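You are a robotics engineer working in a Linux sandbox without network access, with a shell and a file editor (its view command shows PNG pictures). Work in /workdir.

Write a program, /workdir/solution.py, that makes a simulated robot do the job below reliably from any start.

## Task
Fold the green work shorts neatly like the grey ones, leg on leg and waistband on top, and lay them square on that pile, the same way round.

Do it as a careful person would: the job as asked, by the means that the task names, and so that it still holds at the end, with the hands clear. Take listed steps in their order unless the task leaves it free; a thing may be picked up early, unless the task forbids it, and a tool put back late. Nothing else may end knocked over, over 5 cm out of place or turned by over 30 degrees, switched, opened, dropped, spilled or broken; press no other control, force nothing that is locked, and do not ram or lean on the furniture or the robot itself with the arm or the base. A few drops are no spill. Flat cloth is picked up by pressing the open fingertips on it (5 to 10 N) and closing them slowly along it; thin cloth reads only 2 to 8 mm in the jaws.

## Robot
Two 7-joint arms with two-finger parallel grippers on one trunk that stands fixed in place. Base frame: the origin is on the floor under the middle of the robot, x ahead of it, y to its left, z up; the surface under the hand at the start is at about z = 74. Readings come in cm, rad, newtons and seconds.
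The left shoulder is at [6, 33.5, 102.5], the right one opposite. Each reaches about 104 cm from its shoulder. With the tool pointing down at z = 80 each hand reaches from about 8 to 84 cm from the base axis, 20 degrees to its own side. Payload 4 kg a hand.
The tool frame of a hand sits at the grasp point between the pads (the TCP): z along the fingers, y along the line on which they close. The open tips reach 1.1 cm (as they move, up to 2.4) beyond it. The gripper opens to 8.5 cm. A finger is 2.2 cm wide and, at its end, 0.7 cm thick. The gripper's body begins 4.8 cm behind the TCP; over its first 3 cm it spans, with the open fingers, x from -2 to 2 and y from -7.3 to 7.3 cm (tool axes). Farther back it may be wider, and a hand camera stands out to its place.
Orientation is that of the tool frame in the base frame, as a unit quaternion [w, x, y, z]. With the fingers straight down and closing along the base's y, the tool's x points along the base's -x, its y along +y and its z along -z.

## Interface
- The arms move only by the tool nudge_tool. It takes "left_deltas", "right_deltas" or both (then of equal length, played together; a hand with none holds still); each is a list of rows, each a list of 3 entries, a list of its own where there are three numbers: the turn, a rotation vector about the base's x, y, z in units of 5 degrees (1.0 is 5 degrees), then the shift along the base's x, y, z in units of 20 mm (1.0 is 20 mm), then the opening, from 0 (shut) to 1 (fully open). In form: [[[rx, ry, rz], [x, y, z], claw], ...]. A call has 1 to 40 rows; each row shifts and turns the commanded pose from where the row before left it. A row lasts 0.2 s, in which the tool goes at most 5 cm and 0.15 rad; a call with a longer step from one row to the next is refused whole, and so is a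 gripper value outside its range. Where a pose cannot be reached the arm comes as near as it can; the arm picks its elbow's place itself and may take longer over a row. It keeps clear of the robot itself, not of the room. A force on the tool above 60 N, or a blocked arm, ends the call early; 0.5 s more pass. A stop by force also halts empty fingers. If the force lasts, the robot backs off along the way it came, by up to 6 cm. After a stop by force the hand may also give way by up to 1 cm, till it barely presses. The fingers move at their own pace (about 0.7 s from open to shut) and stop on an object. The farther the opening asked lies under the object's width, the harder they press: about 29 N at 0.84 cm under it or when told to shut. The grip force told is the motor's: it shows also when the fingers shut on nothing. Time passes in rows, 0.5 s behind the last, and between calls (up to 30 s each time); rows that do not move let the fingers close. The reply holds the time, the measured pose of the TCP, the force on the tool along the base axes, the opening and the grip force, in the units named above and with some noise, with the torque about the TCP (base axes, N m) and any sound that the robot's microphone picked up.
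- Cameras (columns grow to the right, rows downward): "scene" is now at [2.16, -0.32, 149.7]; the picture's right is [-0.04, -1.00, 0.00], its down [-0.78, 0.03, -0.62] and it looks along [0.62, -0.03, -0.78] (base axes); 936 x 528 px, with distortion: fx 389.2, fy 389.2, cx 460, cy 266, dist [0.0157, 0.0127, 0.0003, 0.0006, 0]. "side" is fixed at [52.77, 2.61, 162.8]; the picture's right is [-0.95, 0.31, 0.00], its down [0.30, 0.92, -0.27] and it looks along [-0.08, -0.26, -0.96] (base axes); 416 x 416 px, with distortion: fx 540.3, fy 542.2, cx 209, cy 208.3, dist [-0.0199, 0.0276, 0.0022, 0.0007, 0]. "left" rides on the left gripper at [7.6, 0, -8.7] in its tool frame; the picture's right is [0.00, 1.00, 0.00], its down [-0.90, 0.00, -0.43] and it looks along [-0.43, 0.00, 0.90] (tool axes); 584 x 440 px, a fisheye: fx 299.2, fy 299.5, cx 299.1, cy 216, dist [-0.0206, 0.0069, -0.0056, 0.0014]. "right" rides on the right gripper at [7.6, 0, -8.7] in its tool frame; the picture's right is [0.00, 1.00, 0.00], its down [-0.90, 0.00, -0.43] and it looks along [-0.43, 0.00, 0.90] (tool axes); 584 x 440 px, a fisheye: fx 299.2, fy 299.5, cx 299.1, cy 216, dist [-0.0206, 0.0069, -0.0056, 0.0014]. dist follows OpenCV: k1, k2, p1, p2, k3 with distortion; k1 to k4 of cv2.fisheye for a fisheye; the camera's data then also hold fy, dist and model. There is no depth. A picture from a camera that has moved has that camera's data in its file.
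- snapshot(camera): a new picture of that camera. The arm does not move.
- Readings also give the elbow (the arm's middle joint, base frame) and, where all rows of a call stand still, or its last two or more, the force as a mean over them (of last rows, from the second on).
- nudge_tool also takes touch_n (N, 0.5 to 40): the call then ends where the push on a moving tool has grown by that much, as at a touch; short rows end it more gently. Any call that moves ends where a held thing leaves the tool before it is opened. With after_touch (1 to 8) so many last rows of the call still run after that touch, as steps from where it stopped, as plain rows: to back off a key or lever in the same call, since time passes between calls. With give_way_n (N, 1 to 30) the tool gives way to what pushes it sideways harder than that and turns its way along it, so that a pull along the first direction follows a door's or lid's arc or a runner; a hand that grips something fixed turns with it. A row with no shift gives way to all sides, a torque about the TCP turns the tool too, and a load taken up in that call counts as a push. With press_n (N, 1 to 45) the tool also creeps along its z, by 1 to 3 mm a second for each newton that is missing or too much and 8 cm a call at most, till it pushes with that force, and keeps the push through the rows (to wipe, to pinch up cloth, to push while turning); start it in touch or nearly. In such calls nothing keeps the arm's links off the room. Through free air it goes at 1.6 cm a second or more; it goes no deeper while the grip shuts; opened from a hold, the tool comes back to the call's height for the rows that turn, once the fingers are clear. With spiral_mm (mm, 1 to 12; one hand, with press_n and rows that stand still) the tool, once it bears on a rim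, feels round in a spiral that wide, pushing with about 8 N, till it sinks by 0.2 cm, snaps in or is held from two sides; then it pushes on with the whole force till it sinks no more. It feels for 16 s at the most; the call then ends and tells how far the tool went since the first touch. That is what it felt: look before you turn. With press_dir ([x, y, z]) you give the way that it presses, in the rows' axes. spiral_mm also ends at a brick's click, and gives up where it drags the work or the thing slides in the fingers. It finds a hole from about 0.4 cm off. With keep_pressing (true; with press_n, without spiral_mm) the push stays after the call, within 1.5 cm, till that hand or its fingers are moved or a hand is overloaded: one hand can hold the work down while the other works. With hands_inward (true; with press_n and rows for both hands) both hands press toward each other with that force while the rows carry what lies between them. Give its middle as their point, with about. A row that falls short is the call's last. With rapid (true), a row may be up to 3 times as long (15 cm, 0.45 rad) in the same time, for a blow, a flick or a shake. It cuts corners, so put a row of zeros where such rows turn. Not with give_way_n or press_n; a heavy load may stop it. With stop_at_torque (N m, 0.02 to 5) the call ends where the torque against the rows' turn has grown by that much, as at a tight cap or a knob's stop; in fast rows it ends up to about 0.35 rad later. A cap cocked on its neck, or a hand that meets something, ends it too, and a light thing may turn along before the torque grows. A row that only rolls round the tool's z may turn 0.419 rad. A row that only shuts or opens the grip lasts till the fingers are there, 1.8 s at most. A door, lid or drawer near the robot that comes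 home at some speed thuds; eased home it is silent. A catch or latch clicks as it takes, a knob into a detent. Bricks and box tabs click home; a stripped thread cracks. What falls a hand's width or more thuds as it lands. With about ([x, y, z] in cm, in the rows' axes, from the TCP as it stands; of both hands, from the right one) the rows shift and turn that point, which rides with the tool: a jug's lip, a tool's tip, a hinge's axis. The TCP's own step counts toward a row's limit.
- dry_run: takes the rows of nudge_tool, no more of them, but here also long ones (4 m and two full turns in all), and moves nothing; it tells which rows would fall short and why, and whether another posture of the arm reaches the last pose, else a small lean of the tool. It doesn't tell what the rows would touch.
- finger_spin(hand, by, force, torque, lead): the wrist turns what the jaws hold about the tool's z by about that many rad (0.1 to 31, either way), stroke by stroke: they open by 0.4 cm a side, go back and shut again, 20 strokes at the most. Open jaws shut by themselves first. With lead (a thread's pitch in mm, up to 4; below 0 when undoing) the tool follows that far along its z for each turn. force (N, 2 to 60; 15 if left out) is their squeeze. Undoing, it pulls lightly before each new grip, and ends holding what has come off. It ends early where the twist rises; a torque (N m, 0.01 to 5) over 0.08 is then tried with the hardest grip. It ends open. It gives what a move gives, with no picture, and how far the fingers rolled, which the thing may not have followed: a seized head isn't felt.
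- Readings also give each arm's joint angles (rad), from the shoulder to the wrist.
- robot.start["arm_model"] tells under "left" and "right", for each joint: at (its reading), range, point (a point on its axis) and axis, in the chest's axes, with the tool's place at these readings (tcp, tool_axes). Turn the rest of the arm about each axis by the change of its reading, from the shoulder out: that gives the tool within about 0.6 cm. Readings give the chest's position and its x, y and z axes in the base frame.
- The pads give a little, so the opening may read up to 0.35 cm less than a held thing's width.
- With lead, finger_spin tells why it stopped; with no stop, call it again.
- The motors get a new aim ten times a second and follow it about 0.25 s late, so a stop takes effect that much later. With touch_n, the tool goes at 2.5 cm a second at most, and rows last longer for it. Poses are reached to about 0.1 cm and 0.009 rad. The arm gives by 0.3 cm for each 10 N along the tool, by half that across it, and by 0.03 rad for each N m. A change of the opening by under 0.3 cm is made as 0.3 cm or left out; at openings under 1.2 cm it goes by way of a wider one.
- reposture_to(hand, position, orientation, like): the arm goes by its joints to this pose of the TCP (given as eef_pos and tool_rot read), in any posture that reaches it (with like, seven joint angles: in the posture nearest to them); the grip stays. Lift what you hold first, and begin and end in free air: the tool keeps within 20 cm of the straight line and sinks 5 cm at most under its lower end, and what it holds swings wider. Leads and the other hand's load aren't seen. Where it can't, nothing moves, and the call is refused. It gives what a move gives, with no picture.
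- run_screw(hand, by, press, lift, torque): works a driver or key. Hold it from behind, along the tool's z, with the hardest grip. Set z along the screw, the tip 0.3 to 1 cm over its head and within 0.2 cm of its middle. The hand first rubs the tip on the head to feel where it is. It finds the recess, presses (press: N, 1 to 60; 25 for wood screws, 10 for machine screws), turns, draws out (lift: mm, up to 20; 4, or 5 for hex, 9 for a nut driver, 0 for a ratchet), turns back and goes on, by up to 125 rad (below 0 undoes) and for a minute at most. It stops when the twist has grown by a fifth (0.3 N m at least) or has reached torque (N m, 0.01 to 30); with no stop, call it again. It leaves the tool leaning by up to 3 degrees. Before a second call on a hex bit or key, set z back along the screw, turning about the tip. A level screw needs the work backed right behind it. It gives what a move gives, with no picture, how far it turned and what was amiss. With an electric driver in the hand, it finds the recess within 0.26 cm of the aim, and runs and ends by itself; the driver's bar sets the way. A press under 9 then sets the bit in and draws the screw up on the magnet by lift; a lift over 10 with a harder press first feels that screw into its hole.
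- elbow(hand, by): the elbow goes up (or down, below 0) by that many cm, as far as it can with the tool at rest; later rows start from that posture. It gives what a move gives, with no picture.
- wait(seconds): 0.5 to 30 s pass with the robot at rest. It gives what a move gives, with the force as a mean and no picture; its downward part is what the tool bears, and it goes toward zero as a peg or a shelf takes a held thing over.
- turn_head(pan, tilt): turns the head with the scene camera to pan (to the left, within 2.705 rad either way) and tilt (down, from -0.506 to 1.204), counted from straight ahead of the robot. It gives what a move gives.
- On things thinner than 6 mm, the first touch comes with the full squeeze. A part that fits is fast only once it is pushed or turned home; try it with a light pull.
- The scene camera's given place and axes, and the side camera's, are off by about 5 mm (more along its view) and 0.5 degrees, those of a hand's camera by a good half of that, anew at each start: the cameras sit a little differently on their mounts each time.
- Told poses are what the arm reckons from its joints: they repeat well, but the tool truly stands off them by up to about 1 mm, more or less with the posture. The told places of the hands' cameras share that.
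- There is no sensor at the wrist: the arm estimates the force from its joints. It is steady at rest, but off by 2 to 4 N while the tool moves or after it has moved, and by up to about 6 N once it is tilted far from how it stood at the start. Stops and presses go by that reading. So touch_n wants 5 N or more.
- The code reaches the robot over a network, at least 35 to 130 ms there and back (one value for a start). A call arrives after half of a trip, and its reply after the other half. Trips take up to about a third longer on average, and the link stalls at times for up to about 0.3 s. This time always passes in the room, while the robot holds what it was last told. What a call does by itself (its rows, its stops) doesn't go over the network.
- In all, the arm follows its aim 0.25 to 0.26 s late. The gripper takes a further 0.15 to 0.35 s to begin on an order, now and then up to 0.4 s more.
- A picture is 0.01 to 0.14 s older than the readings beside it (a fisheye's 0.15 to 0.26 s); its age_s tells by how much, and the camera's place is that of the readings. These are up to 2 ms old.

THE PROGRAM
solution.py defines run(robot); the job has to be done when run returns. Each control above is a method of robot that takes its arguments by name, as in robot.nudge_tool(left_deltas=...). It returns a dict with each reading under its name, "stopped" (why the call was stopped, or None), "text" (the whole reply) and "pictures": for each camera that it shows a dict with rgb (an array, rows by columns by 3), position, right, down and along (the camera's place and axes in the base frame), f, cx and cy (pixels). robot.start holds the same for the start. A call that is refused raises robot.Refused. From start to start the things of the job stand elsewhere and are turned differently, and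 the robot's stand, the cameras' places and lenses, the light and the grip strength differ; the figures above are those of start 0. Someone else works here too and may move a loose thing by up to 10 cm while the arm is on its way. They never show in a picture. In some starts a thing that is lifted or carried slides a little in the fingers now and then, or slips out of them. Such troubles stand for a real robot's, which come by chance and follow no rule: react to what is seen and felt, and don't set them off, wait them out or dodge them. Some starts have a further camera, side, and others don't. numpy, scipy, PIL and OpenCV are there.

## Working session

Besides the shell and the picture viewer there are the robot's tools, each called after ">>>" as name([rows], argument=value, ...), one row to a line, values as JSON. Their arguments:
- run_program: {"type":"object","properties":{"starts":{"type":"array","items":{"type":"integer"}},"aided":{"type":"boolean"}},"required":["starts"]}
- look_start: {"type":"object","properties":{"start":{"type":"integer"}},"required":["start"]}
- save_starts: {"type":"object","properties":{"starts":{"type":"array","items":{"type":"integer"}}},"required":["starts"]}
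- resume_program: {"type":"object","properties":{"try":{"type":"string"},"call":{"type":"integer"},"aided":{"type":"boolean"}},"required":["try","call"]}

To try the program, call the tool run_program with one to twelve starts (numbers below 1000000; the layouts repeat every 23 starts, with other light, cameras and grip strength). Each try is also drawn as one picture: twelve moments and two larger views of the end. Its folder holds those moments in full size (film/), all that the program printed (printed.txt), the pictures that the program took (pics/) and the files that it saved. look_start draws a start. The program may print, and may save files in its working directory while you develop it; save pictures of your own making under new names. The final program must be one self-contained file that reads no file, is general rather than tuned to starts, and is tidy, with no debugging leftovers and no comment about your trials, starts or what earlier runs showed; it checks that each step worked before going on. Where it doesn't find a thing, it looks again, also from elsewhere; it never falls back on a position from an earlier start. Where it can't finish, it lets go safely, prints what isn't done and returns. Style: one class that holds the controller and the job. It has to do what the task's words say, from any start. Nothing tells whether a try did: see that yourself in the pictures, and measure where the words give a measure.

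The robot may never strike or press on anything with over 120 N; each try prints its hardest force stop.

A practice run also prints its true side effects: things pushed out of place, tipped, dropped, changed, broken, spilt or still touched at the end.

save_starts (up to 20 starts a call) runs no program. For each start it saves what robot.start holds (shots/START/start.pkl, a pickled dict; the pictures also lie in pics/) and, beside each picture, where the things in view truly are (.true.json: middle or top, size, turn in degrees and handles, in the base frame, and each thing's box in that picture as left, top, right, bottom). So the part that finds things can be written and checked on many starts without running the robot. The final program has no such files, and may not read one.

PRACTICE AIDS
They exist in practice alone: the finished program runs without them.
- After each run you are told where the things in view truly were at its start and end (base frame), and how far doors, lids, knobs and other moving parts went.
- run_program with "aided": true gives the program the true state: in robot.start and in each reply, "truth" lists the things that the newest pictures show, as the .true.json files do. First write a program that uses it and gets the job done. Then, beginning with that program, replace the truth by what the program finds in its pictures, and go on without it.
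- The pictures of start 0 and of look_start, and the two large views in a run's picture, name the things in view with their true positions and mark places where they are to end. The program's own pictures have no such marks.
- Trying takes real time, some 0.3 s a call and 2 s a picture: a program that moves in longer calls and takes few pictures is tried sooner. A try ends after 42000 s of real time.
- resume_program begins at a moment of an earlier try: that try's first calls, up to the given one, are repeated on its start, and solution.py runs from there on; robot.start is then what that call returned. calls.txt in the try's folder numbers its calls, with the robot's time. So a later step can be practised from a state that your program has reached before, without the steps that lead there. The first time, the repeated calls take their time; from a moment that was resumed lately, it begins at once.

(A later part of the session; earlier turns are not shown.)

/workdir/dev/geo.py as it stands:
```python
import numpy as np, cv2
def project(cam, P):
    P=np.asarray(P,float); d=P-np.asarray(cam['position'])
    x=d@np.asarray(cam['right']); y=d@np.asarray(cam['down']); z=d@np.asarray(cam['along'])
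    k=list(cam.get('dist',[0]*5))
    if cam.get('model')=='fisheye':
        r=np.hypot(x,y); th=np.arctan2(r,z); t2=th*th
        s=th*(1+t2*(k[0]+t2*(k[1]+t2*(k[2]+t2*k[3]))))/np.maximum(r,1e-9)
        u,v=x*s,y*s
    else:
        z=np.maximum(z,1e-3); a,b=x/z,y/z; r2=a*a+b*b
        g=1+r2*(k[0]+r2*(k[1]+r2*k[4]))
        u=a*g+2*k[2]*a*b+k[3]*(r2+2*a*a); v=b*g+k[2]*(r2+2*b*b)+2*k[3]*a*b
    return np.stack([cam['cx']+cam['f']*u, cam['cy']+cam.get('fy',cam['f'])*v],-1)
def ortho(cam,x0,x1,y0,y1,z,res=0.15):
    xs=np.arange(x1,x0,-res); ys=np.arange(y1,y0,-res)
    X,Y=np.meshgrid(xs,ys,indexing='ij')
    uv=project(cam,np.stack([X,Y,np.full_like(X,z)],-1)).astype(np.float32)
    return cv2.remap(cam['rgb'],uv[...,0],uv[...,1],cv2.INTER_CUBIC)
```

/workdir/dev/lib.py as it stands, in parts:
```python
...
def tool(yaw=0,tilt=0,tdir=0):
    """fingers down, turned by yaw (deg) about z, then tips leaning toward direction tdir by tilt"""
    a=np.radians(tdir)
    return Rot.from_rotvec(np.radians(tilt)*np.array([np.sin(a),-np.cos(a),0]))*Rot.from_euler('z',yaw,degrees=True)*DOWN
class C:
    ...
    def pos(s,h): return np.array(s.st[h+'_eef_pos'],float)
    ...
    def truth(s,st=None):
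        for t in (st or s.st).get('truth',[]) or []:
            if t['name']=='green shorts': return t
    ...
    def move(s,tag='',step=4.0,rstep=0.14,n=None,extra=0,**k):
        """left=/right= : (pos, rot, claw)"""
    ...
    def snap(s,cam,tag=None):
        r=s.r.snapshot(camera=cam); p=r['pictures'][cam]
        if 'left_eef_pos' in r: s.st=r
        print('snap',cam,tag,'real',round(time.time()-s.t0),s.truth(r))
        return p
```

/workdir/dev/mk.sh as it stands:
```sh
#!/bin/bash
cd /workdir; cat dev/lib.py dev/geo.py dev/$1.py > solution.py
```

```bash
cd /workdir; ls runs/004_start0 runs/004_start0/*/; cat runs/004_start0/printed.txt | cut -c1-400 | head -70; cat runs/004_start0/calls.txt | cut -c1-200
```

```text
runs/004_start0:
calls.txt
film
film.png
pics
printed.txt
solution.py

runs/004_start0/film/:
00_0s.png
01_0s.png
02_5s.png
03_5s.png
04_5s.png
05_10s.png
06_10s.png
07_12s.png
08_12s.png
09_12s.png
10_12s.png
11_12s.png

runs/004_start0/pics/:
000_left.json
000_left.png
000_right.json
000_right.png
000_scene.json
000_scene.png
000_side.json
000_side.png
002_left.json
002_left.png
003_right.json
003_right.png
007_left.json
007_left.png
008_scene.json
008_scene.png
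010_scene.json
010_scene.png
011_left.json
011_left.png
012_side.json
012_side.png
{'name': 'green shorts', 'centre': [58.8, -9.6, 77.3], 'corners': [[72.1, -12.6, 75.0], [59.8, 3.2, 74.2], [47.2, -15.4, 74.3], [62.2, -22.7, 74.8]], 'top_z': 86.1, 'own_corners': [[53.9, -9.7, 74.1], [57.1, -21.0, 74.1], [68.1, -19.9, 74.4], [67.2, -4.8, 74.3]], 'lies_open': 0.19, 'neck': [62.6, -16.6, 74.1]}
[over] t=2.8 real=3 stop=None 
    l [58.8, -9.55, 99.98] F[-2.2, 0.2, -1.1] gap 8.52 g 0.0 
    r [58.01, -49.01, 105.0] F[1.0, -0.5, -0.6] gap 8.52 g 0.1
clock: 2.8
left_eef_pos: [58.8, -9.55, 99.98]
left_tool_rot: [0.0, 0.0, 1.0, -0.001]
left_wrist_force: [-2.2, 0.2, -1.1]
left_moment: [-0.08, -0.24, 0.15]
left_finger_gap: 8.52
left_grip_force: 0.0
left_joint angles: [0.674, 1.175, -0.483, 0.019, 0.478, 1.95, 2.459]
left_elbow: [36.6, 9.32, 119.0]
right_eef_pos: [58.01, -49.01, 105.0]
right_tool_rot: [0.0, 0.0, 1.0, 0.001]
right_wrist_force: [1.0, -0.5, -0.6]
right_moment: [-0.01, 0.14, -0.01]
right_finger_gap: 8.52
right_grip_force: 0.1
right_joint angles: [-0.784, 0.901, -1.382, 1.018, 0.902, 1.773, 2.901]
right_elbow: [28.3, -56.72, 129.1]
left joints allow a turn about the tool's z of: [0.524, -5.411]
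right joints allow a turn about the tool's z of: [6.283, -0.175]
chest position: [0.01, -0.0, 102.48]
chest axes: [[1.0, 0.0, 0.0], [0.0, 1.0, 0.0], [0.0, 0.0, 1.0]]
head pan, tilt: [-0.042, 0.901]
dict_keys(['stopped', 'text', 'clock', 'left_eef_pos', 'left_tool_rot', 'left_wrist_force', 'left_moment', 'left_finger_gap', 'left_grip_force', 'left_joint angles', 'left_elbow', 'right_eef_pos', 'right_tool_rot', 'right_wrist_force', 'right_moment', 'right_finger_gap', 'right_grip_force', 'right_joint angles', 'right_elbow', "left joints allow a turn about the tool's z of", "right joints allow a
snap left None real 4 {'name': 'green shorts', 'centre': [58.8, -9.6, 77.3], 'corners': [[72.1, -12.6, 75.0], [59.8, 3.2, 74.2], [47.2, -15.4, 74.3], [62.2, -22.7, 74.8]], 'top_z': 86.1, 'own_corners': [[53.9, -9.7, 74.1], [57.1, -21.0, 74.1], [68.1, -19.9, 74.4], [67.2, -4.8, 74.3]], 'lies_open': 0.19, 'neck': [62.6, -16.6, 74.1]}
snap right None real 4 {'name': 'green shorts', 'centre': [58.8, -9.6, 77.3], 'corners': [[72.1, -12.6, 75.0], [59.8, 3.2, 74.2], [47.2, -15.4, 74.3], [62.2, -22.7, 74.8]], 'top_z': 86.1, 'own_corners': [[53.9, -9.7, 74.1], [57.1, -21.0, 74.1], [68.1, -19.9, 74.4], [67.2, -4.8, 74.3]], 'lies_open': 0.19, 'neck': [62.6, -16.6, 74.1]}
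[down] t=5.0 real=13 stop=None 
    l [58.91, -9.62, 79.22] F[-1.9, 2.1, 4.2] gap 8.52 g 0.5 
    r [57.99, -48.98, 104.99] F[0.9, -0.4, -0.6] gap 8.52 g 0.0
[shut] t=9.6 real=68 stop=None 
    l [59.09, -9.8, 79.66] F[1.0, 2.3, 7.9] gap 1.59 g 26.7 
    r [57.99, -48.99, 104.99] F[0.9, -0.4, -0.6] gap 8.52 g 0.0
snap left None real 69 {'name': 'green shorts', 'centre': [59.0, -9.8, 76.2], 'corners': [[72.5, -13.3, 75.0], [59.6, 3.0, 74.2], [47.1, -15.7, 74.3], [57.3, -22.5, 74.2]], 'top_z': 82.0, 'own_corners': [[53.9, -9.7, 74.1], [57.2, -21.0, 74.1], [68.0, -20.3, 74.4], [67.2, -4.7, 74.3]], 'lies_open': 0.18, 'neck': [62.8, -16.5, 74.2]}
snap scene None real 71 {'name': 'green shorts', 'centre': [59.0, -9.8, 76.2], 'corners': [[72.5, -13.3, 75.0], [59.6, 3.0, 74.2], [47.1, -15.7, 74.3], [57.3, -22.5, 74.2]], 'top_z': 82.0, 'own_corners': [[53.9, -9.7, 74.1], [57.2, -21.0, 74.1], [68.0, -20.3, 74.4], [67.2, -4.7, 74.3]], 'lies_open': 0.18, 'neck': [62.8, -16.5, 74.2]}
[up] t=11.9 real=97 stop=None 
    l [58.62, -9.54, 100.08] F[0.0, 1.1, -4.4] gap 1.44 g 21.8 
    r [58.01, -48.99, 104.99] F[0.9, -0.3, -0.6] gap 8.52 g 0.1
snap scene None real 98 {'name': 'green shorts', 'centre': [58.5, -9.7, 91.1], 'corners': [[70.0, -9.0, 87.5], [58.9, -0.6, 79.8], [48.4, -13.2, 79.6], [58.1, -19.1, 85.5]], 'top_z': 102.5, 'own_corners': [[53.8, -9.7, 74.1], [57.9, -17.8, 84.9], [64.5, -14.8, 85.2], [61.5, -8.9, 79.9]], 'lies_open': 0.12, 'neck': [61.7, -14.1, 89.7]}
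snap left None real 100 {'name': 'green shorts', 'centre': [58.5, -9.6, 91.1], 'corners': [[70.0, -8.8, 87.6], [58.9, -0.5, 79.8], [48.3, -13.1, 79.6], [58.3, -18.9, 85.3]], 'top_z': 102.5, 'own_corners': [[53.8, -9.7, 74.1], [58.1, -17.6, 84.7], [64.6, -14.6, 85.1], [61.6, -8.6, 80.0]], 'lies_open': 0.12, 'neck': [61.8, -14.0, 89.6]}
snap side None real 101 {'name': 'green shorts', 'centre': [58.5, -9.5, 91.1], 'corners': [[70.0, -8.5, 87.6], [58.8, -0.4, 79.8], [48.4, -13.1, 79.6], [58.3, -18.5, 85.0]], 'top_z': 102.5, 'own_corners': [[53.8, -9.7, 74.1], [58.1, -17.2, 84.5], [64.6, -14.3, 85.0], [61.8, -8.2, 80.0]], 'lies_open': 0.12, 'neck': [61.8, -13.8, 89.5]}
clock: 11.9
left_eef_pos: [58.62, -9.54, 100.08]
left_tool_rot: [0.001, 0.001, 1.0, 0.003]
left_wrist_force: [0.0, 1.1, -4.4]
left_moment: [-0.27, 0.15, 0.07]
left_finger_gap: 1.44
left_grip_force: 21.8
left_joint angles: [0.679, 1.171, -0.417, 0.021, 0.421, 1.955, 2.459]
left_elbow: [36.51, 9.2, 119.11]
left hand out of reach, approached as far as the arm can: row 6 (row 6: joint 4 at its end (1 is at the shoulder); short by 2.6 cm and 0.0 rad)
right_eef_pos: [58.01, -48.99, 104.99]
right_tool_rot: [0.0, 0.0, 1.0, 0.001]
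right_wrist_force: [0.9, -0.3, -0.6]
right_moment: [-0.08, 0.16, 0.0]
right_finger_gap: 8.52
right_grip_force: 0.1
right_joint angles: [-0.784, 0.899, -1.382, 1.019, 0.902, 1.773, 2.901]
right_elbow: [28.3, -56.72, 129.1]
left joints allow a turn about the tool's z of: [0.524, -5.411]
chest position: [0.01, -0.0, 102.48]
chest axes: [[1.0, 0.0, 0.0], [0.0, 1.0, 0.0], [0.0, 0.0, 1.0]]
head pan, tilt: [-0.042, 0.901]
1 2.8 s nudge_tool
2 2.8 s snapshot
3 2.9 s snapshot
4 5.0 s nudge_tool
5 9.6 s nudge_tool
6 9.7 s snapshot
7 9.7 s snapshot
8 11.9 s nudge_tool
9 12.0 s snapshot
10 12.1 s snapshot
11 12.1 s snapshot
```

View /workdir/runs/004_start0/film.png

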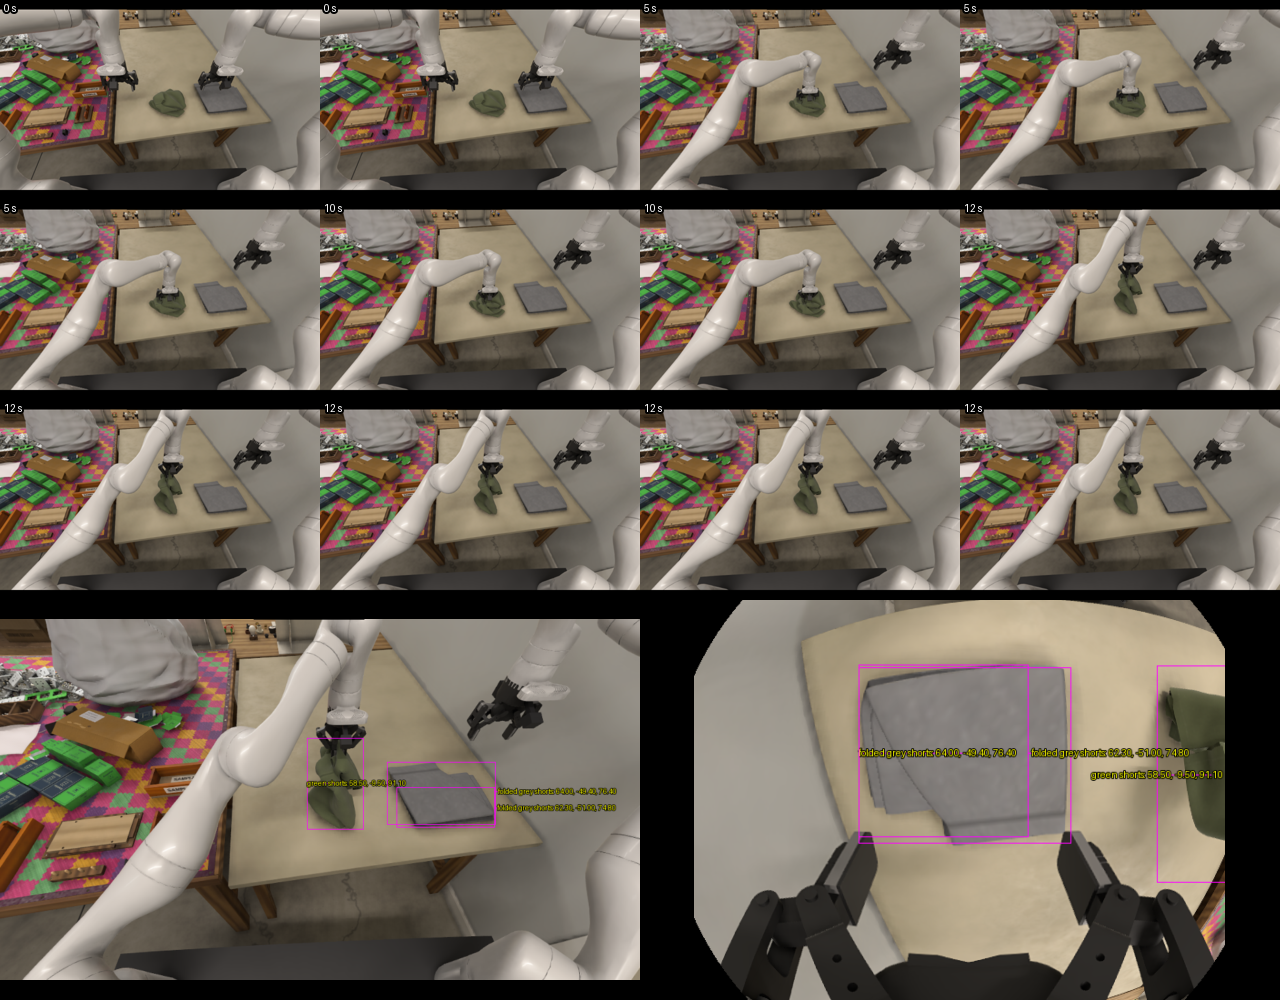

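```bash
cd /workdir; which gcc g++ cc clang rustc go tcc as ld; python3 --version; pip list 2>/dev/null; lscpu | head -20; python3 -c "
import cv2,numpy as np
r='runs/004_start0/pics/'
a=cv2.imread(r+'002_left.png');b=cv2.imread(r+'011_left.png');s=cv2.imread(r+'010_scene.png')[130:370,380:620];d=cv2.imread(r+'007_left.png')
s=cv2.resize(s,(584,584),interpolation=cv2.INTER_CUBIC)[72:512]
cv2.imwrite('out/a.png',cv2.resize(np.vstack([np.hstack([a,d]),np.hstack([b,s])]),None,fx=1.3,fy=1.3))"
```

```text
Python 3.13.15which: no gcc in (/usr/local/sbin:/usr/local/bin:/usr/sbin:/usr/bin:/sbin:/bin)
which: no g++ in (/usr/local/sbin:/usr/local/bin:/usr/sbin:/usr/bin:/sbin:/bin)
which: no cc in (/usr/local/sbin:/usr/local/bin:/usr/sbin:/usr/bin:/sbin:/bin)
which: no clang in (/usr/local/sbin:/usr/local/bin:/usr/sbin:/usr/bin:/sbin:/bin)
which: no rustc in (/usr/local/sbin:/usr/local/bin:/usr/sbin:/usr/bin:/sbin:/bin)
which: no go in (/usr/local/sbin:/usr/local/bin:/usr/sbin:/usr/bin:/sbin:/bin)
which: no tcc in (/usr/local/sbin:/usr/local/bin:/usr/sbin:/usr/bin:/sbin:/bin)
which: no as in (/usr/local/sbin:/usr/local/bin:/usr/sbin:/usr/bin:/sbin:/bin)
which: no ld in (/usr/local/sbin:/usr/local/bin:/usr/sbin:/usr/bin:/sbin:/bin)
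bash: lscpu: command not found
```

View /workdir/out/a.png

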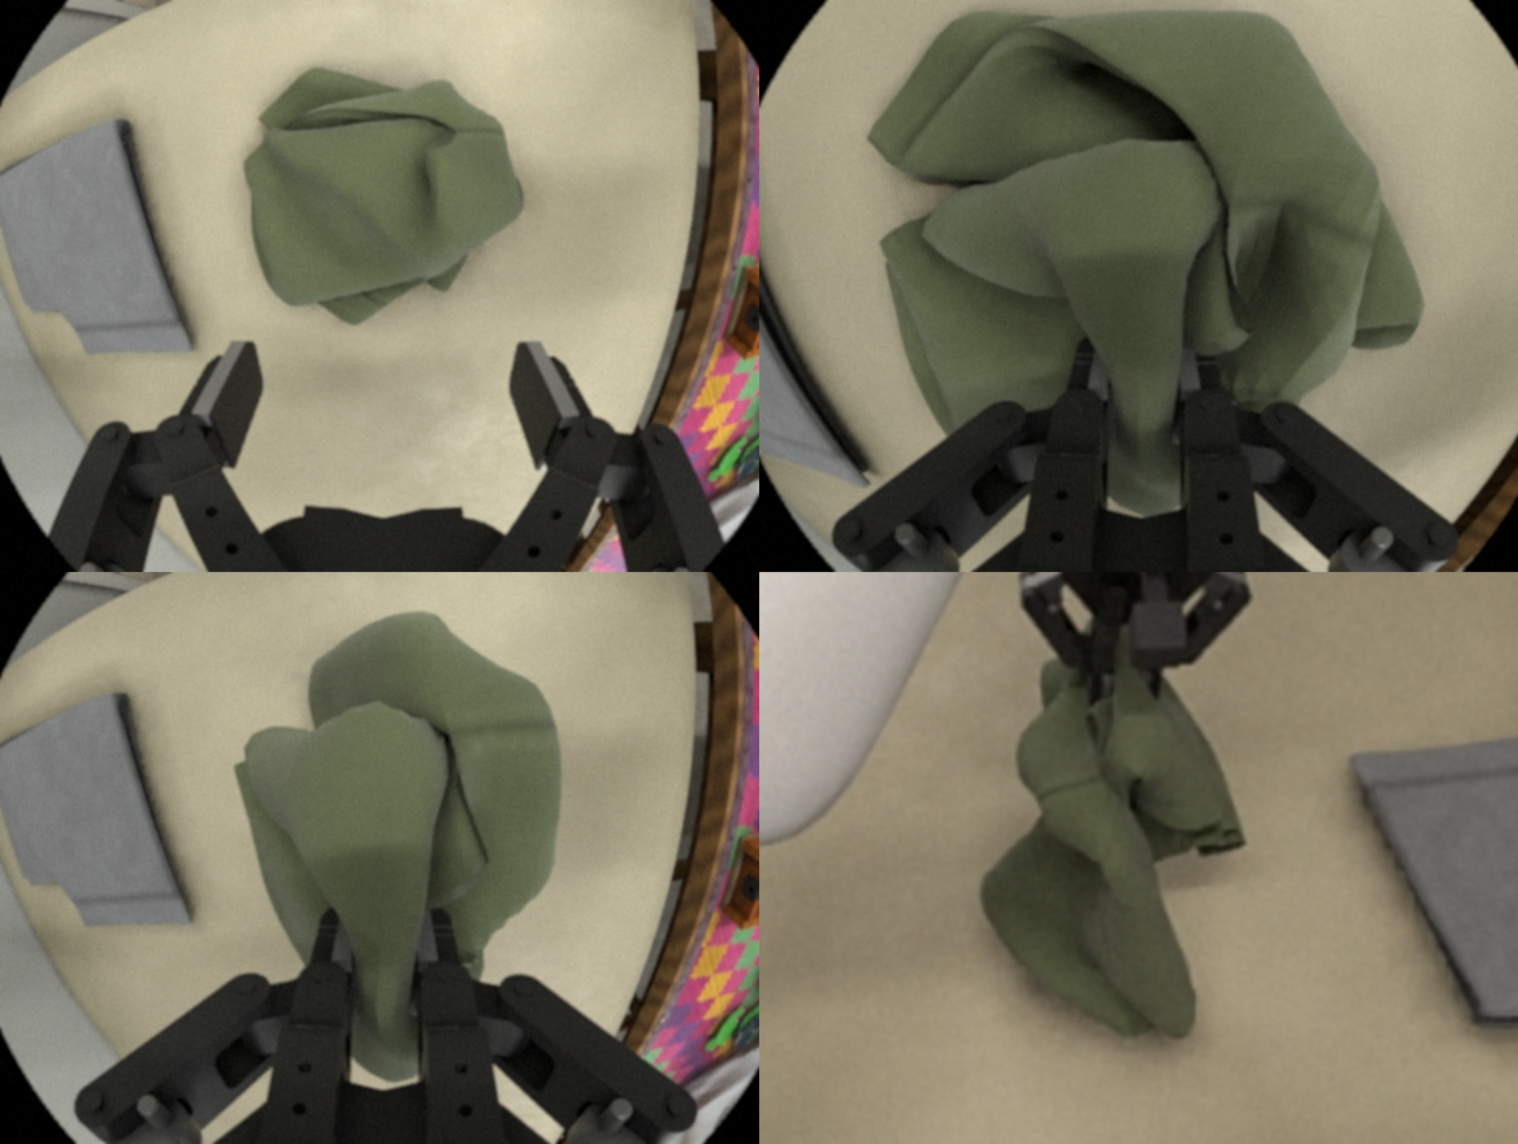

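View /workdir/out/a.png

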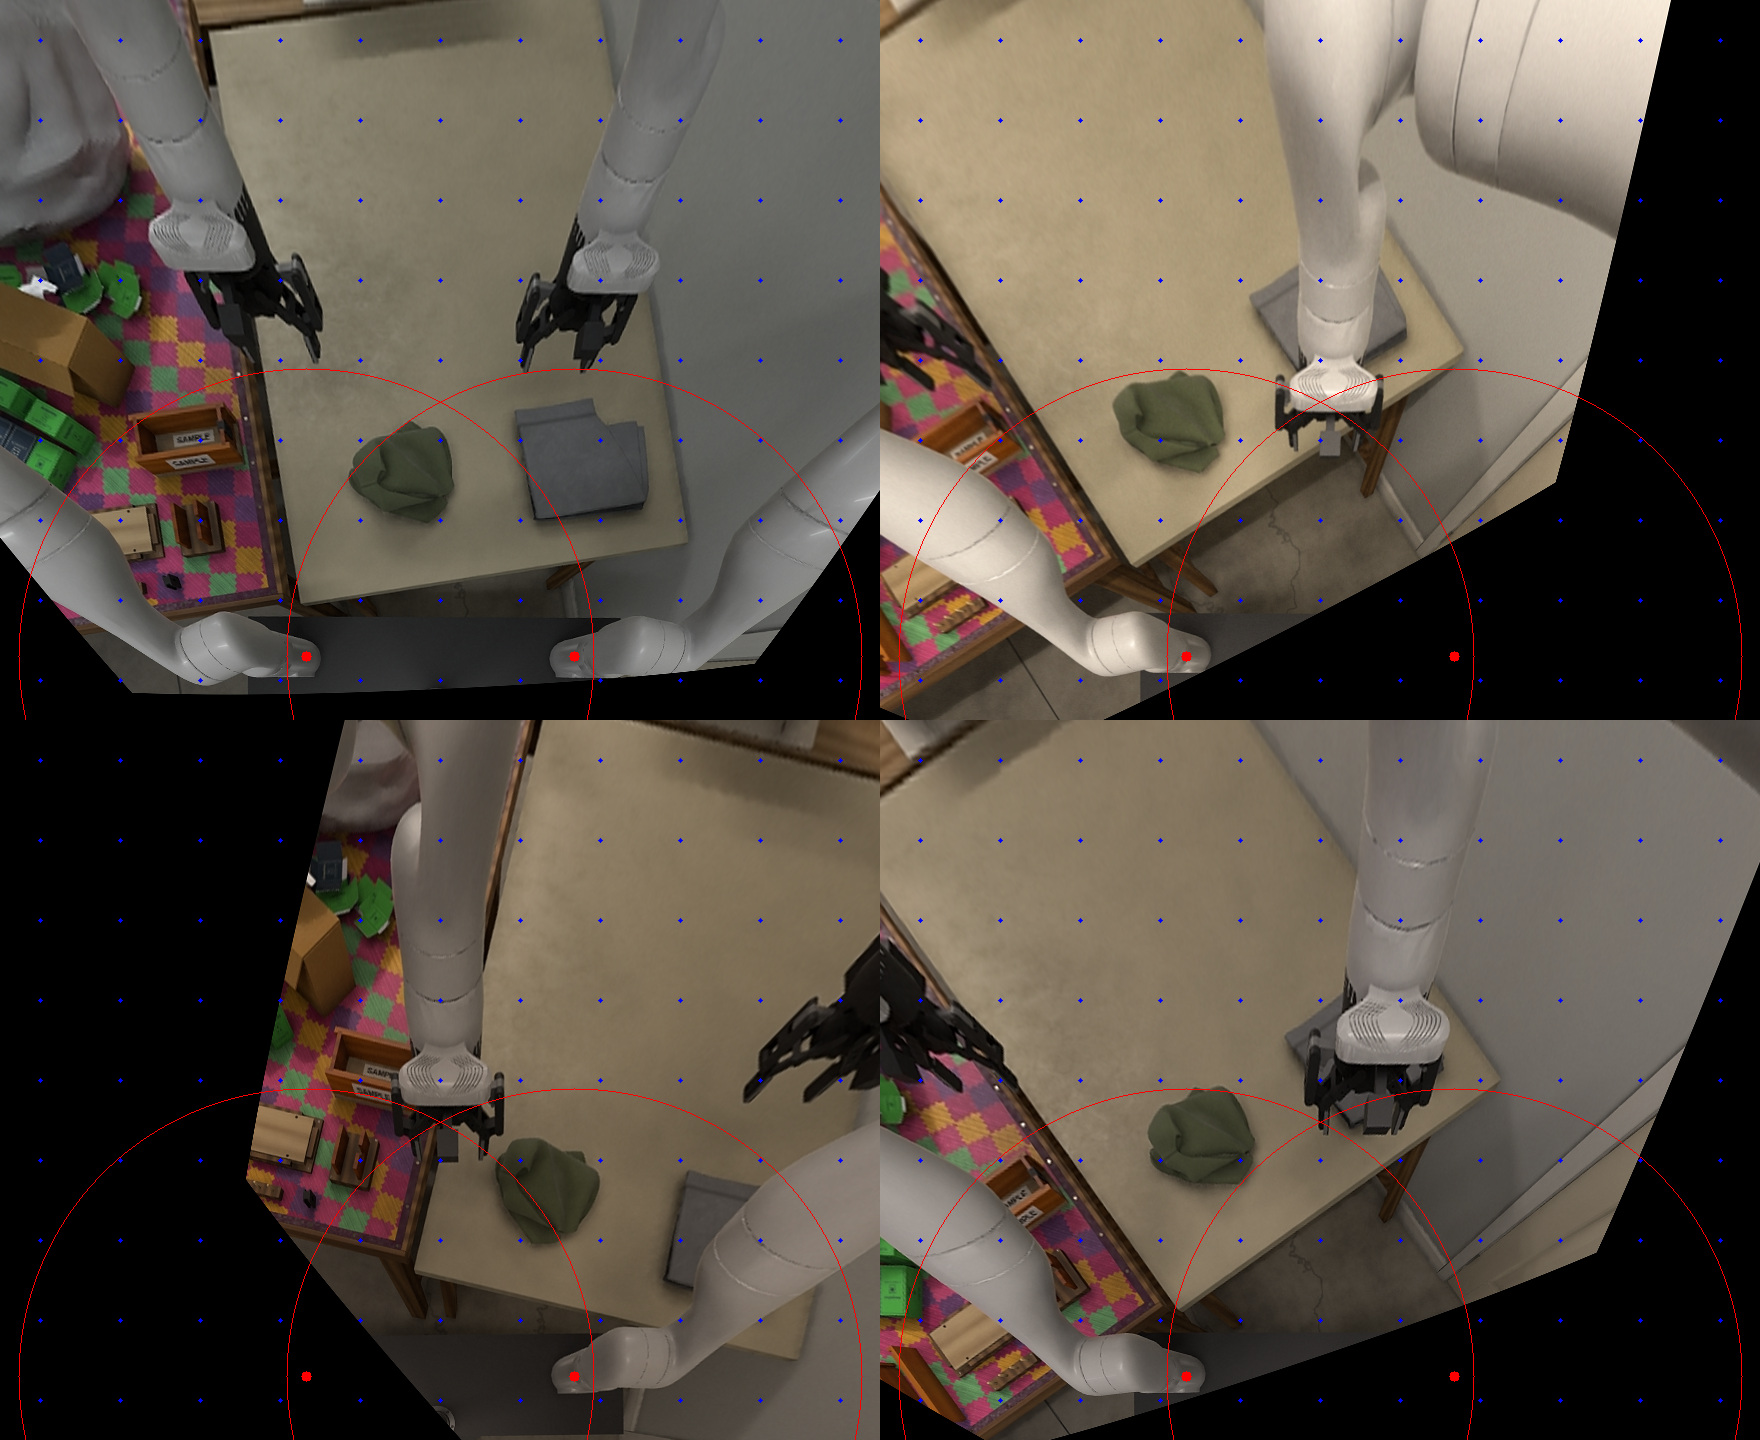

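```bash
cd /workdir; python3 -c "import mujoco; print(mujoco.__version__)"; cat >> dev/lib.py <<'E'
    def pinch(s,h,xy,R,op=0.6,z0=74.0,hover=86):
        s.move('hover',**{h:([xy[0],xy[1],hover],R,op)})
        s.move('near',**{h:([xy[0],xy[1],z0+4.5],R,op)})
        s.move('touch',n=3,touch_n=6,**{h:([xy[0],xy[1],z0+1.0],R,op)})
        s.move('shut',n=1,extra=0,press_n=7,**{h:(None,None,0)})
    def head(s,p):
        d=np.array(p)-[0,0,149.]
        s.st=s.r.turn_head(pan=float(np.arctan2(d[1],d[0])),tilt=float(np.clip(np.arctan2(-d[2],np.hypot(d[0],d[1])),-.5,1.2)))
E
cat > dev/e2.py <<'E'
def run(robot):
    c=C(robot)
    t=c.truth(); g=np.array(t['centre']); oc=np.array(t['own_corners'])
    key=round(c.pos('left')[0],2)
    v={49.45:0,44.25:1,50.44:2}[key]
    if v==0:
        h='right'; p=oc[1][:2]; d=g[:2]-p; p=p+1.5*d/np.linalg.norm(d)
        c.pinch(h,p,tool(-20))
    elif v==1:
        h='left'; p=oc[3][:2]
        c.pinch(h,p,tool(90),hover=90)
    else:
        h='left'; p=g[:2]+[2,0]
        c.move('hover',left=([p[0],p[1],92],tool(0),0.8))
        c.move('down',left=([p[0],p[1],83],tool(0),0.8))
        c.move('shut',left=(None,None,0),n=1)
    c.snap(h)
    o='left' if h=='right' else 'right'; sg=1 if h=='left' else -1
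    c.move('up',**{h:([g[0],g[1],100],None,0),o:([35,-sg*35,105],None,None)})
    c.snap('scene')
    R=tool(0,70,-sg*35) if v!=1 else tool(90,70,-35)
    c.move('up',extra=4,**{h:([g[0],g[1],142],R,0)})
    c.head([g[0],g[1],115])
    c.snap('scene'); c.snap(h); c.snap('side')
    print(c.st['text'])
E
dev/mk.sh e2
```

```text
3.10.0
```

>>> run_program(starts=[4,11,13], aided=true)

```text
start 4: the program ran to its end; ended at 16 s after 12 calls; force stops 0; side effects: ws shorts is still touched; picture: runs/005_start4/film.png
truly, at the start (base frame, cm): green shorts middle [50.8, 9.0, 77.3], its own corners (two of the hem, then the upper outer ends) [[45.9, 8.5, 74.1], [50.0, -2.6, 74.1], [60.8, -0.6, 74.4], [58.8, 14.4, 74.3]], the middle of its top edge [55.1, 2.3, 74.1], 19% lying open; folded grey shorts middle [55.6, -37.0, 76.4], turned -79.0 degrees; folded grey shorts middle [54.0, -38.8, 74.8], turned -82.0 degrees; notched end middle [34.9, 50.7, 82.5], turned -81.0 degrees; sample box middle [53.1, 54.1, 82.6], turned -81.0 degrees; plain end middle [34.2, 55.5, 82.5], turned -81.0 degrees
truly, at the end (base frame, cm): green shorts middle [54.4, 10.9, 110.9], its own corners (two of the hem, then the upper outer ends) [[47.8, 6.0, 84.0], [53.0, 10.1, 136.9], [50.7, 3.4, 104.6], [57.2, 18.7, 86.9]], the middle of its top edge [64.1, 7.5, 97.5], 11% lying open; notched end middle [34.9, 50.7, 82.5], turned -81.0 degrees; plain end middle [34.2, 55.5, 82.5], turned -81.0 degrees; sample box middle [53.1, 54.1, 82.6], turned -81.0 degrees
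_corners': [[45.9, 8.5, 74.1], [50.3, -2.9, 74.1], [60.9, -0.7, 74.2], [58.8, 14.4, 74.3]], 'lies_open': 0.19, 'neck': [55.2, 2.3, 74.1]}
[up] t=10.1 real=64 stop=None 
    l [34.98, 35.06, 104.99] F[1.1, -1.0, 0.1] gap 8.51 g 0.2 
    r [50.71, 8.78, 99.68] F[-0.7, -0.5, -1.3] gap 0.8 g 21.5
snap scene None real 66 {'name': 'green shorts', 'centre': [50.5, 9.7, 80.1], 'corners': [[61.6, -0.3, 75.2], [50.7, 21.8, 74.2], [42.8, 16.5, 79.9], [44.0, -3.1, 75.2]], 'top_z': 99.4, 'own_corners': [[45.9, 8.5, 74.1], [48.9, 8.3, 94.3], [61.2, -0.6, 74.5], [58.8, 14.4, 74.3]], 'lies_open': 0.16, 'neck': [55.2, 2.3, 74.1]}
[up] t=13.9 real=97 stop=None 
    l [35.01, 35.03, 104.99] F[1.0, -1.1, 0.0] gap 8.51 g 0.1 
    r [50.88, 9.01, 142.04] F[-0.3, 1.1, -6.1] gap 0.8 g 21.8
snap scene None real 108 {'name': 'green shorts', 'centre': [55.0, 11.0, 110.9], 'corners': [[59.0, 20.2, 88.5], [45.5, 18.8, 89.9], [47.9, 5.8, 83.9], [64.9, 7.8, 97.7]], 'top_z': 143.6, 'own_corners': [[49.2, 6.2, 83.8], [53.0, 10.1, 136.9], [51.5, 3.4, 104.5], [58.0, 19.0, 87.0]], 'lies_open': 0.11, 'neck': [64.9, 7.8, 97.7]}
snap right None real 111 {'name': 'green shorts', 'centre': [54.7, 11.0, 110.9], 'corners': [[58.5, 20.2, 88.4], [44.9, 18.7, 90.0], [47.3, 5.7, 84.0], [64.6, 7.9, 97.6]], 'top_z': 143.6, 'own_corners': [[48.6, 6.2, 83.9], [53.0, 10.1, 136.9], [51.2, 3.4, 104.5], [57.5, 19.0, 87.0]], 'lies_open': 0.11, 'neck': [64.6, 7.9, 97.6]}
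snap side None real 112 {'name': 'green shorts', 'centre': [54.5, 11.0, 110.9], 'corners': [[58.3, 20.0, 88.4], [44.5, 18.7, 90.1], [46.7, 5.6, 84.1], [64.8, 8.3, 97.1]], 'top_z': 143.6, 'own_corners': [[48.0, 6.1, 84.0], [53.0, 10.1, 136.9], [50.9, 3.4, 104.5], [57.2, 18.8, 87.0]], 'lies_open': 0.11, 'neck': [64.2, 7.6, 97.5]}
clock: 15.2
left_eef_pos: [35.01, 35.03, 104.99]
left_tool_rot: [0.001, 0.0, 1.0, 0.0]
left_wrist_force: [1.0, -1.0, 0.0]
left_moment: [0.25, 0.11, 0.04]
left_finger_gap: 8.51
left_grip_force: 0.1
left_joint angles: [-1.408, 0.403, -1.759, 1.85, 0.401, 1.386, 2.697]
left_elbow: [7.29, 48.9, 141.4]
right_eef_pos: [50.88, 9.02, 142.04]
right_tool_rot: [0.471, 0.001, 0.818, 0.33]
right_wrist_force: [-0.3, 1.1, -6.1]
right_moment: [0.1, -0.4, -0.06]
right_finger_gap: 0.8
right_grip_force: 22.3
right_joint angles: [0.243, 0.101, -0.728, 1.234, 0.586, 0.693, 1.998]
right_elbow: [9.9, -32.8, 144.39]
chest position: [0.0, -0.0, 102.48]
chest axes: [[1.0, 0.0, 0.0], [0.0, 1.0, 0.0], [0.0, 0.0, 1.0]]
head pan, tilt: [0.175, 0.586]

start 11: the program ran to its end; ended at 16 s after 12 calls; force stops 0; side effects: ws shorts is still touched; picture: runs/005_start11/film.png
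truly, at the start (base frame, cm): green shorts middle [44.3, -2.2, 77.3], its own corners (two of the hem, then the upper outer ends) [[39.4, -1.7, 74.1], [41.4, -13.4, 74.1], [52.4, -13.4, 74.4], [53.1, 1.7, 74.3]], the middle of its top edge [47.3, -9.5, 74.1], 19% lying open; folded grey shorts middle [50.1, -50.3, 76.4], turned -83.0 degrees; folded grey shorts middle [48.4, -52.0, 74.8], turned -85.0 degrees; notched end middle [34.3, 38.5, 82.5], turned -84.0 degrees; sample box middle [52.6, 40.9, 82.6], turned -84.0 degrees; plain end middle [33.8, 43.3, 82.5], turned -84.0 degrees
truly, at the end (base frame, cm): green shorts middle [46.5, -3.5, 108.5], its own corners (two of the hem, then the upper outer ends) [[53.6, 1.7, 95.1], [40.5, -9.1, 76.2], [42.5, -12.4, 107.9], [47.4, -3.7, 140.1]], the middle of its top edge [47.7, -10.7, 121.5], 12% lying open; folded grey shorts middle [50.1, -50.3, 76.4], turned -83.0 degrees; folded grey shorts middle [48.4, -52.0, 74.8], turned -85.0 degrees
.1], [52.7, -13.7, 74.4], [53.4, 1.5, 74.1]], 'lies_open': 0.19, 'neck': [47.6, -9.6, 74.1]}
[up] t=10.1 real=53 stop=None 
    l [44.32, -2.03, 99.61] F[-1.7, 0.5, -1.0] gap 0.24 g 42.7 
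    r [35.05, -35.08, 104.99] F[0.1, 1.1, -1.6] gap 8.52 g 0.1
snap scene None real 54 {'name': 'green shorts', 'centre': [42.1, -2.5, 78.9], 'corners': [[56.1, -6.4, 76.5], [47.0, 11.6, 75.1], [30.4, 0.4, 74.9], [39.2, -15.3, 75.0]], 'top_z': 98.3, 'own_corners': [[39.4, -1.7, 74.1], [41.6, -13.7, 74.1], [53.1, -11.4, 74.4], [44.9, -1.6, 96.2]], 'lies_open': 0.19, 'neck': [52.5, -1.3, 77.9]}
[up] t=13.8 real=75 stop=None 
    l [44.34, -2.33, 141.9] F[-1.8, -1.4, -4.2] gap 0.24 g 42.2 
    r [35.03, -35.04, 104.99] F[-0.1, 0.8, -2.9] gap 8.52 g 0.1
snap scene None real 85 {'name': 'green shorts', 'centre': [46.9, -4.1, 108.5], 'corners': [[56.9, 0.4, 110.4], [42.3, 4.2, 96.2], [35.0, -6.2, 85.8], [43.8, -14.8, 108.9]], 'top_z': 141.6, 'own_corners': [[54.5, 0.2, 95.2], [41.7, -10.7, 76.2], [41.4, -11.6, 107.9], [47.4, -3.7, 140.1]], 'lies_open': 0.12, 'neck': [46.7, -10.8, 121.6]}
snap left None real 87 {'name': 'green shorts', 'centre': [46.7, -3.9, 108.5], 'corners': [[56.6, 0.9, 110.4], [41.8, 4.3, 96.3], [34.4, -6.2, 86.0], [44.3, -15.1, 108.8]], 'top_z': 141.6, 'own_corners': [[54.0, 0.7, 95.1], [41.2, -10.4, 76.2], [41.7, -12.0, 107.9], [47.4, -3.7, 140.1]], 'lies_open': 0.12, 'neck': [46.8, -10.7, 121.6]}
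snap side None real 88 {'name': 'green shorts', 'centre': [46.5, -3.7, 108.5], 'corners': [[56.4, 1.4, 110.3], [41.4, 4.5, 96.3], [33.9, -5.9, 86.1], [45.1, -15.2, 108.8]], 'top_z': 141.6, 'own_corners': [[53.7, 1.3, 95.1], [40.7, -9.6, 76.2], [42.2, -12.3, 107.9], [47.4, -3.7, 140.1]], 'lies_open': 0.12, 'neck': [47.4, -10.7, 121.6]}
clock: 15.2
left_eef_pos: [44.34, -2.33, 141.9]
left_tool_rot: [0.1, -0.579, 0.579, -0.565]
left_wrist_force: [-1.7, -1.2, -4.1]
left_moment: [-0.22, -0.16, 0.36]
left_finger_gap: 0.24
left_grip_force: 43.0
left_joint angles: [0.555, -0.159, -0.26, 1.45, 0.288, 0.658, 0.621]
left_elbow: [0.49, 37.09, 144.01]
right_eef_pos: [35.03, -35.04, 104.99]
right_tool_rot: [0.001, 0.0, 1.0, 0.0]
right_wrist_force: [-0.2, 0.6, -2.8]
right_moment: [-0.02, 0.11, 0.02]
right_finger_gap: 8.52
right_grip_force: 0.1
right_joint angles: [-1.267, 0.623, -1.895, 1.852, 0.586, 1.524, 2.416]
right_elbow: [11.9, -56.4, 137.0]
chest position: [-0.0, 0.0, 102.49]
chest axes: [[1.0, 0.0, 0.0], [0.0, 1.0, 0.0], [0.0, 0.0, 1.0]]
head pan, tilt: [-0.049, 0.656]

start 13: the program ran to its end; ended at 14 s after 11 calls; force stops 0; side effects: ws shorts is still touched; picture: runs/005_start13/film.png
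truly, at the start (base frame, cm): green shorts middle [49.9, 5.1, 77.3], its own corners (two of the hem, then the upper outer ends) [[45.3, 6.6, 74.1], [44.7, -5.2, 74.1], [55.5, -7.6, 74.4], [59.4, 7.0, 74.3]], the middle of its top edge [51.4, -2.7, 74.1], 19% lying open; notched end middle [40.5, 47.8, 82.5], turned -85.0 degrees; sample box middle [58.9, 49.7, 82.6], turned -85.0 degrees; folded grey shorts middle [54.0, -41.3, 76.4], turned -84.0 degrees; plain end middle [40.1, 52.6, 82.5], turned -85.0 degrees; folded grey shorts middle [52.3, -43.0, 74.8], turned -87.0 degrees
truly, at the end (base frame, cm): green shorts middle [53.1, 4.1, 121.3], its own corners (two of the hem, then the upper outer ends) [[44.9, 1.6, 98.1], [58.2, -1.1, 123.2], [59.6, 4.7, 114.3], [57.1, 7.7, 100.8]], the middle of its top edge [46.9, 11.9, 111.9], 11% lying open; folded grey shorts middle [54.0, -41.3, 76.4], turned -84.0 degrees; folded grey shorts middle [52.3, -43.0, 74.8], turned -87.0 degrees
.1], [44.8, -5.3, 74.1], [55.5, -7.6, 74.4], [59.4, 7.0, 74.3]], 'lies_open': 0.18, 'neck': [51.4, -2.7, 74.1]}
[up] t=8.8 real=53 stop=None 
    l [49.88, 5.09, 99.95] F[1.5, 0.3, -4.0] gap 0.36 g 42.2 
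    r [35.02, -34.99, 104.98] F[0.5, 1.9, -0.7] gap 8.52 g 0.1
snap scene None real 54 {'name': 'green shorts', 'centre': [50.1, 5.4, 81.8], 'corners': [[61.1, -2.8, 74.5], [55.0, 17.0, 74.2], [37.1, 3.4, 74.2], [38.6, -3.1, 75.6]], 'top_z': 100.1, 'own_corners': [[45.3, 6.6, 74.1], [44.7, 0.9, 78.3], [53.3, -6.3, 74.5], [59.5, 7.0, 74.3]], 'lies_open': 0.15, 'neck': [51.4, -2.6, 74.1]}
[up] t=12.4 real=82 stop=None 
    l [49.93, 5.18, 141.94] F[-1.6, -1.8, -2.3] gap 0.36 g 41.4 
    r [35.04, -34.99, 104.98] F[0.2, 0.1, -1.2] gap 8.52 g 0.0
snap scene None real 94 {'name': 'green shorts', 'centre': [53.1, 4.1, 121.3], 'corners': [[62.7, 8.5, 132.6], [47.8, 13.1, 114.3], [44.9, -1.1, 129.7], [58.0, -6.9, 116.3]], 'top_z': 143.9, 'own_corners': [[44.8, 1.8, 98.1], [58.1, -1.2, 123.2], [59.6, 4.5, 114.4], [57.1, 7.5, 100.8]], 'lies_open': 0.11, 'neck': [47.3, 12.3, 111.9]}
snap left None real 96 {'name': 'green shorts', 'centre': [53.1, 4.1, 121.3], 'corners': [[62.7, 8.5, 132.7], [47.6, 12.9, 114.3], [44.9, -1.1, 129.7], [58.0, -7.0, 116.4]], 'top_z': 143.9, 'own_corners': [[44.8, 1.7, 98.1], [58.2, -1.1, 123.2], [59.6, 4.6, 114.3], [57.1, 7.6, 100.8]], 'lies_open': 0.11, 'neck': [47.1, 12.1, 111.9]}
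snap side None real 97 {'name': 'green shorts', 'centre': [53.1, 4.1, 121.3], 'corners': [[62.7, 8.5, 132.7], [47.4, 12.8, 114.3], [44.9, -1.1, 129.7], [58.1, -7.0, 116.4]], 'top_z': 143.9, 'own_corners': [[44.9, 1.6, 98.1], [58.2, -1.1, 123.2], [59.6, 4.7, 114.3], [57.1, 7.7, 100.8]], 'lies_open': 0.11, 'neck': [47.0, 11.9, 111.9]}
clock: 13.8
left_eef_pos: [49.93, 5.18, 141.93]
left_tool_rot: [0.467, 0.001, 0.82, -0.33]
left_wrist_force: [-1.6, -1.4, -2.6]
left_moment: [0.15, 0.28, 0.42]
left_finger_gap: 0.36
left_grip_force: 41.9
left_joint angles: [-0.265, -0.197, -0.539, 1.449, -0.572, 0.716, 3.007]
left_elbow: [-2.4, 31.39, 143.72]
right_eef_pos: [35.04, -34.99, 104.98]
right_tool_rot: [0.0, 0.001, 1.0, 0.0]
right_wrist_force: [0.2, 0.2, -1.2]
right_moment: [0.16, 0.24, 0.18]
right_finger_gap: 8.52
right_grip_force: 0.0
right_joint angles: [-1.56, 0.136, -1.602, 1.848, 0.141, 1.299, 3.06]
right_elbow: [4.88, -38.1, 144.29]
chest position: [0.01, -0.02, 102.49]
chest axes: [[1.0, 0.0, 0.0], [0.0, 1.0, 0.0], [0.0, 0.0, 1.0]]
head pan, tilt: [0.101, 0.593]
```

```bash
cd /workdir; ls runs; for r in runs/*_start{4,11,13}; do echo $r; grep -A2 '^\[' $r/printed.txt | grep -v '^--' | cut -c1-200; done
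```

```text
002_start1
004_start0
005_start11
005_start13
005_start4
runs/005_start4
[hover] t=2.0 real=1 stop=None 
    l [49.45, 22.62, 104.9] F[-0.1, -0.6, 1.1] gap 8.51 g 0.0 
    r [50.07, -1.04, 85.96] F[-0.6, -1.1, -2.3] gap 5.11 g 0.1
[near] t=3.0 real=4 stop=None 
    l [49.44, 22.62, 104.9] F[-0.1, -0.8, 0.9] gap 8.51 g 0.0 
    r [50.11, -1.1, 78.6] F[-1.6, 0.4, 0.3] gap 5.11 g 0.1
[touch] t=4.8 real=18 stop=stopped in row 3 (right hand): the force on the tool changed by as much as was asked; the commanded pose now lies on the row's line, as far along as the tool got 
    l [49.44, 22.62, 104.9] F[0.0, -0.9, 0.8] gap 8.51 g 0.1 
    r [50.17, -1.21, 76.79] F[-0.7, -1.8, 1.6] gap 5.11 g 0.0
[shut] t=8.0 real=45 stop=None 
    l [49.44, 22.62, 104.9] F[0.0, -0.8, 0.9] gap 8.51 g 0.1 
    r [50.17, -0.94, 76.99] F[-1.0, 1.8, 5.7] gap 0.84 g 23.6
[up] t=10.1 real=64 stop=None 
    l [34.98, 35.06, 104.99] F[1.1, -1.0, 0.1] gap 8.51 g 0.2 
    r [50.71, 8.78, 99.68] F[-0.7, -0.5, -1.3] gap 0.8 g 21.5
[up] t=13.9 real=97 stop=None 
    l [35.01, 35.03, 104.99] F[1.0, -1.1, 0.0] gap 8.51 g 0.1 
    r [50.88, 9.01, 142.04] F[-0.3, 1.1, -6.1] gap 0.8 g 21.8
runs/005_start11
[hover] t=3.1 real=2 stop=None 
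    l [53.08, 1.76, 90.0] F[-2.3, 0.7, 1.0] gap 5.16 g 0.1 
    r [46.66, -27.88, 101.98] F[-0.2, -0.6, -0.8] gap 8.52 g 0.0
[near] t=4.3 real=6 stop=None 
    l [53.19, 1.65, 78.59] F[0.1, 0.4, -0.3] gap 5.16 g 0.0 
    r [46.66, -27.88, 101.98] F[-0.1, -0.8, -0.6] gap 8.52 g 0.1
[touch] t=6.0 real=19 stop=stopped in row 3 (left hand): the force on the tool changed by as much as was asked; the commanded pose now lies on the row's line, as far along as the tool got 
    l [53.15, 1.67, 76.95] F[-0.2, 0.2, 2.0] gap 5.16 g 0.6 
    r [46.66, -27.87, 101.98] F[0.0, -0.6, -0.5] gap 8.52 g 0.0
[shut] t=8.0 real=37 stop=None 
    l [53.06, 1.59, 76.95] F[-2.5, -1.0, 6.2] gap 0.24 g 43.2 
    r [46.65, -27.88, 101.98] F[0.1, -0.8, -0.5] gap 8.52 g 0.0
[up] t=10.1 real=53 stop=None 
    l [44.32, -2.03, 99.61] F[-1.7, 0.5, -1.0] gap 0.24 g 42.7 
    r [35.05, -35.08, 104.99] F[0.1, 1.1, -1.6] gap 8.52 g 0.1
[up] t=13.8 real=75 stop=None 
    l [44.34, -2.33, 141.9] F[-1.8, -1.4, -4.2] gap 0.24 g 42.2 
    r [35.03, -35.04, 104.99] F[-0.1, 0.8, -2.9] gap 8.52 g 0.1
runs/005_start13
[hover] t=1.8 real=1 stop=None 
    l [51.87, 5.15, 91.94] F[-0.6, 1.4, -0.6] gap 6.8 g 0.1 
    r [42.27, -18.09, 107.13] F[-0.7, 0.0, 0.5] gap 8.52 g 0.0
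[down] t=2.9 real=5 stop=None 
    l [51.87, 5.05, 82.98] F[-0.3, 1.8, 0.5] gap 6.8 g 0.0 
    r [42.27, -18.1, 107.13] F[-0.8, 0.0, 0.4] gap 8.52 g 0.0
[shut] t=5.5 real=25 stop=None 
    l [51.89, 5.06, 83.13] F[-0.4, 1.4, 0.6] gap 0.36 g 41.4 
    r [42.27, -18.09, 107.13] F[-0.8, 0.1, 0.5] gap 8.52 g 0.0
[up] t=8.8 real=53 stop=None 
    l [49.88, 5.09, 99.95] F[1.5, 0.3, -4.0] gap 0.36 g 42.2 
    r [35.02, -34.99, 104.98] F[0.5, 1.9, -0.7] gap 8.52 g 0.1
[up] t=12.4 real=82 stop=None 
    l [49.93, 5.18, 141.94] F[-1.6, -1.8, -2.3] gap 0.36 g 41.4 
    r [35.04, -34.99, 104.98] F[0.2, 0.1, -1.2] gap 8.52 g 0.0
```

```bash
cd /workdir; cat > dev/sheet.py <<'E'
import sys,cv2,numpy as np,glob,os
# usage: sheet.py cols height files...
cols=int(sys.argv[1]); H=int(sys.argv[2]); ims=[]
for f in sys.argv[3:]:
    crop=None
    if '@' in f: f,cr=f.split('@'); crop=[int(v) for v in cr.split(',')]
    im=cv2.imread(f)
    if im is None: continue
    if crop: im=im[crop[1]:crop[3],crop[0]:crop[2]]
    im=cv2.resize(im,(int(im.shape[1]*H/im.shape[0]),H),interpolation=cv2.INTER_AREA if H<im.shape[0] else cv2.INTER_CUBIC)
    cv2.putText(im,f.split('/')[1][:12]+' '+os.path.basename(f)[:-4] if f.startswith('runs') else os.path.basename(f),(3,14),0,.45,(0,0,255),1); ims.append(im)
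rows=[np.hstack(ims[i:i+cols]) for i in range(0,len(ims),cols)]
W=max(r.shape[1] for r in rows)
cv2.imwrite('/workdir/out/a.png',np.vstack([np.pad(r,((0,0),(0,W-r.shape[1]),(0,0))) for r in rows]))
E
ls runs/005_start4/pics runs/005_start13/pics | grep png | xargs; python3 dev/sheet.py 3 480 $(for s in 4 11 13; do echo $(ls runs/005_start$s/pics/*scene.png | tail -1)@270,0,670,528; done)  $(for s in 4 11 13; do ls runs/005_start$s/pics/0{0[1-9],1?}_{left,right}.png 2>/dev/null| head -1; done)
```

```text
000_left.png 000_right.png 000_scene.png 000_side.png 005_left.png 007_scene.png 010_scene.png 011_left.png 012_side.png 000_left.png 000_right.png 000_scene.png 000_side.png 006_right.png 008_scene.png 012_scene.png 013_right.png 014_side.png
```

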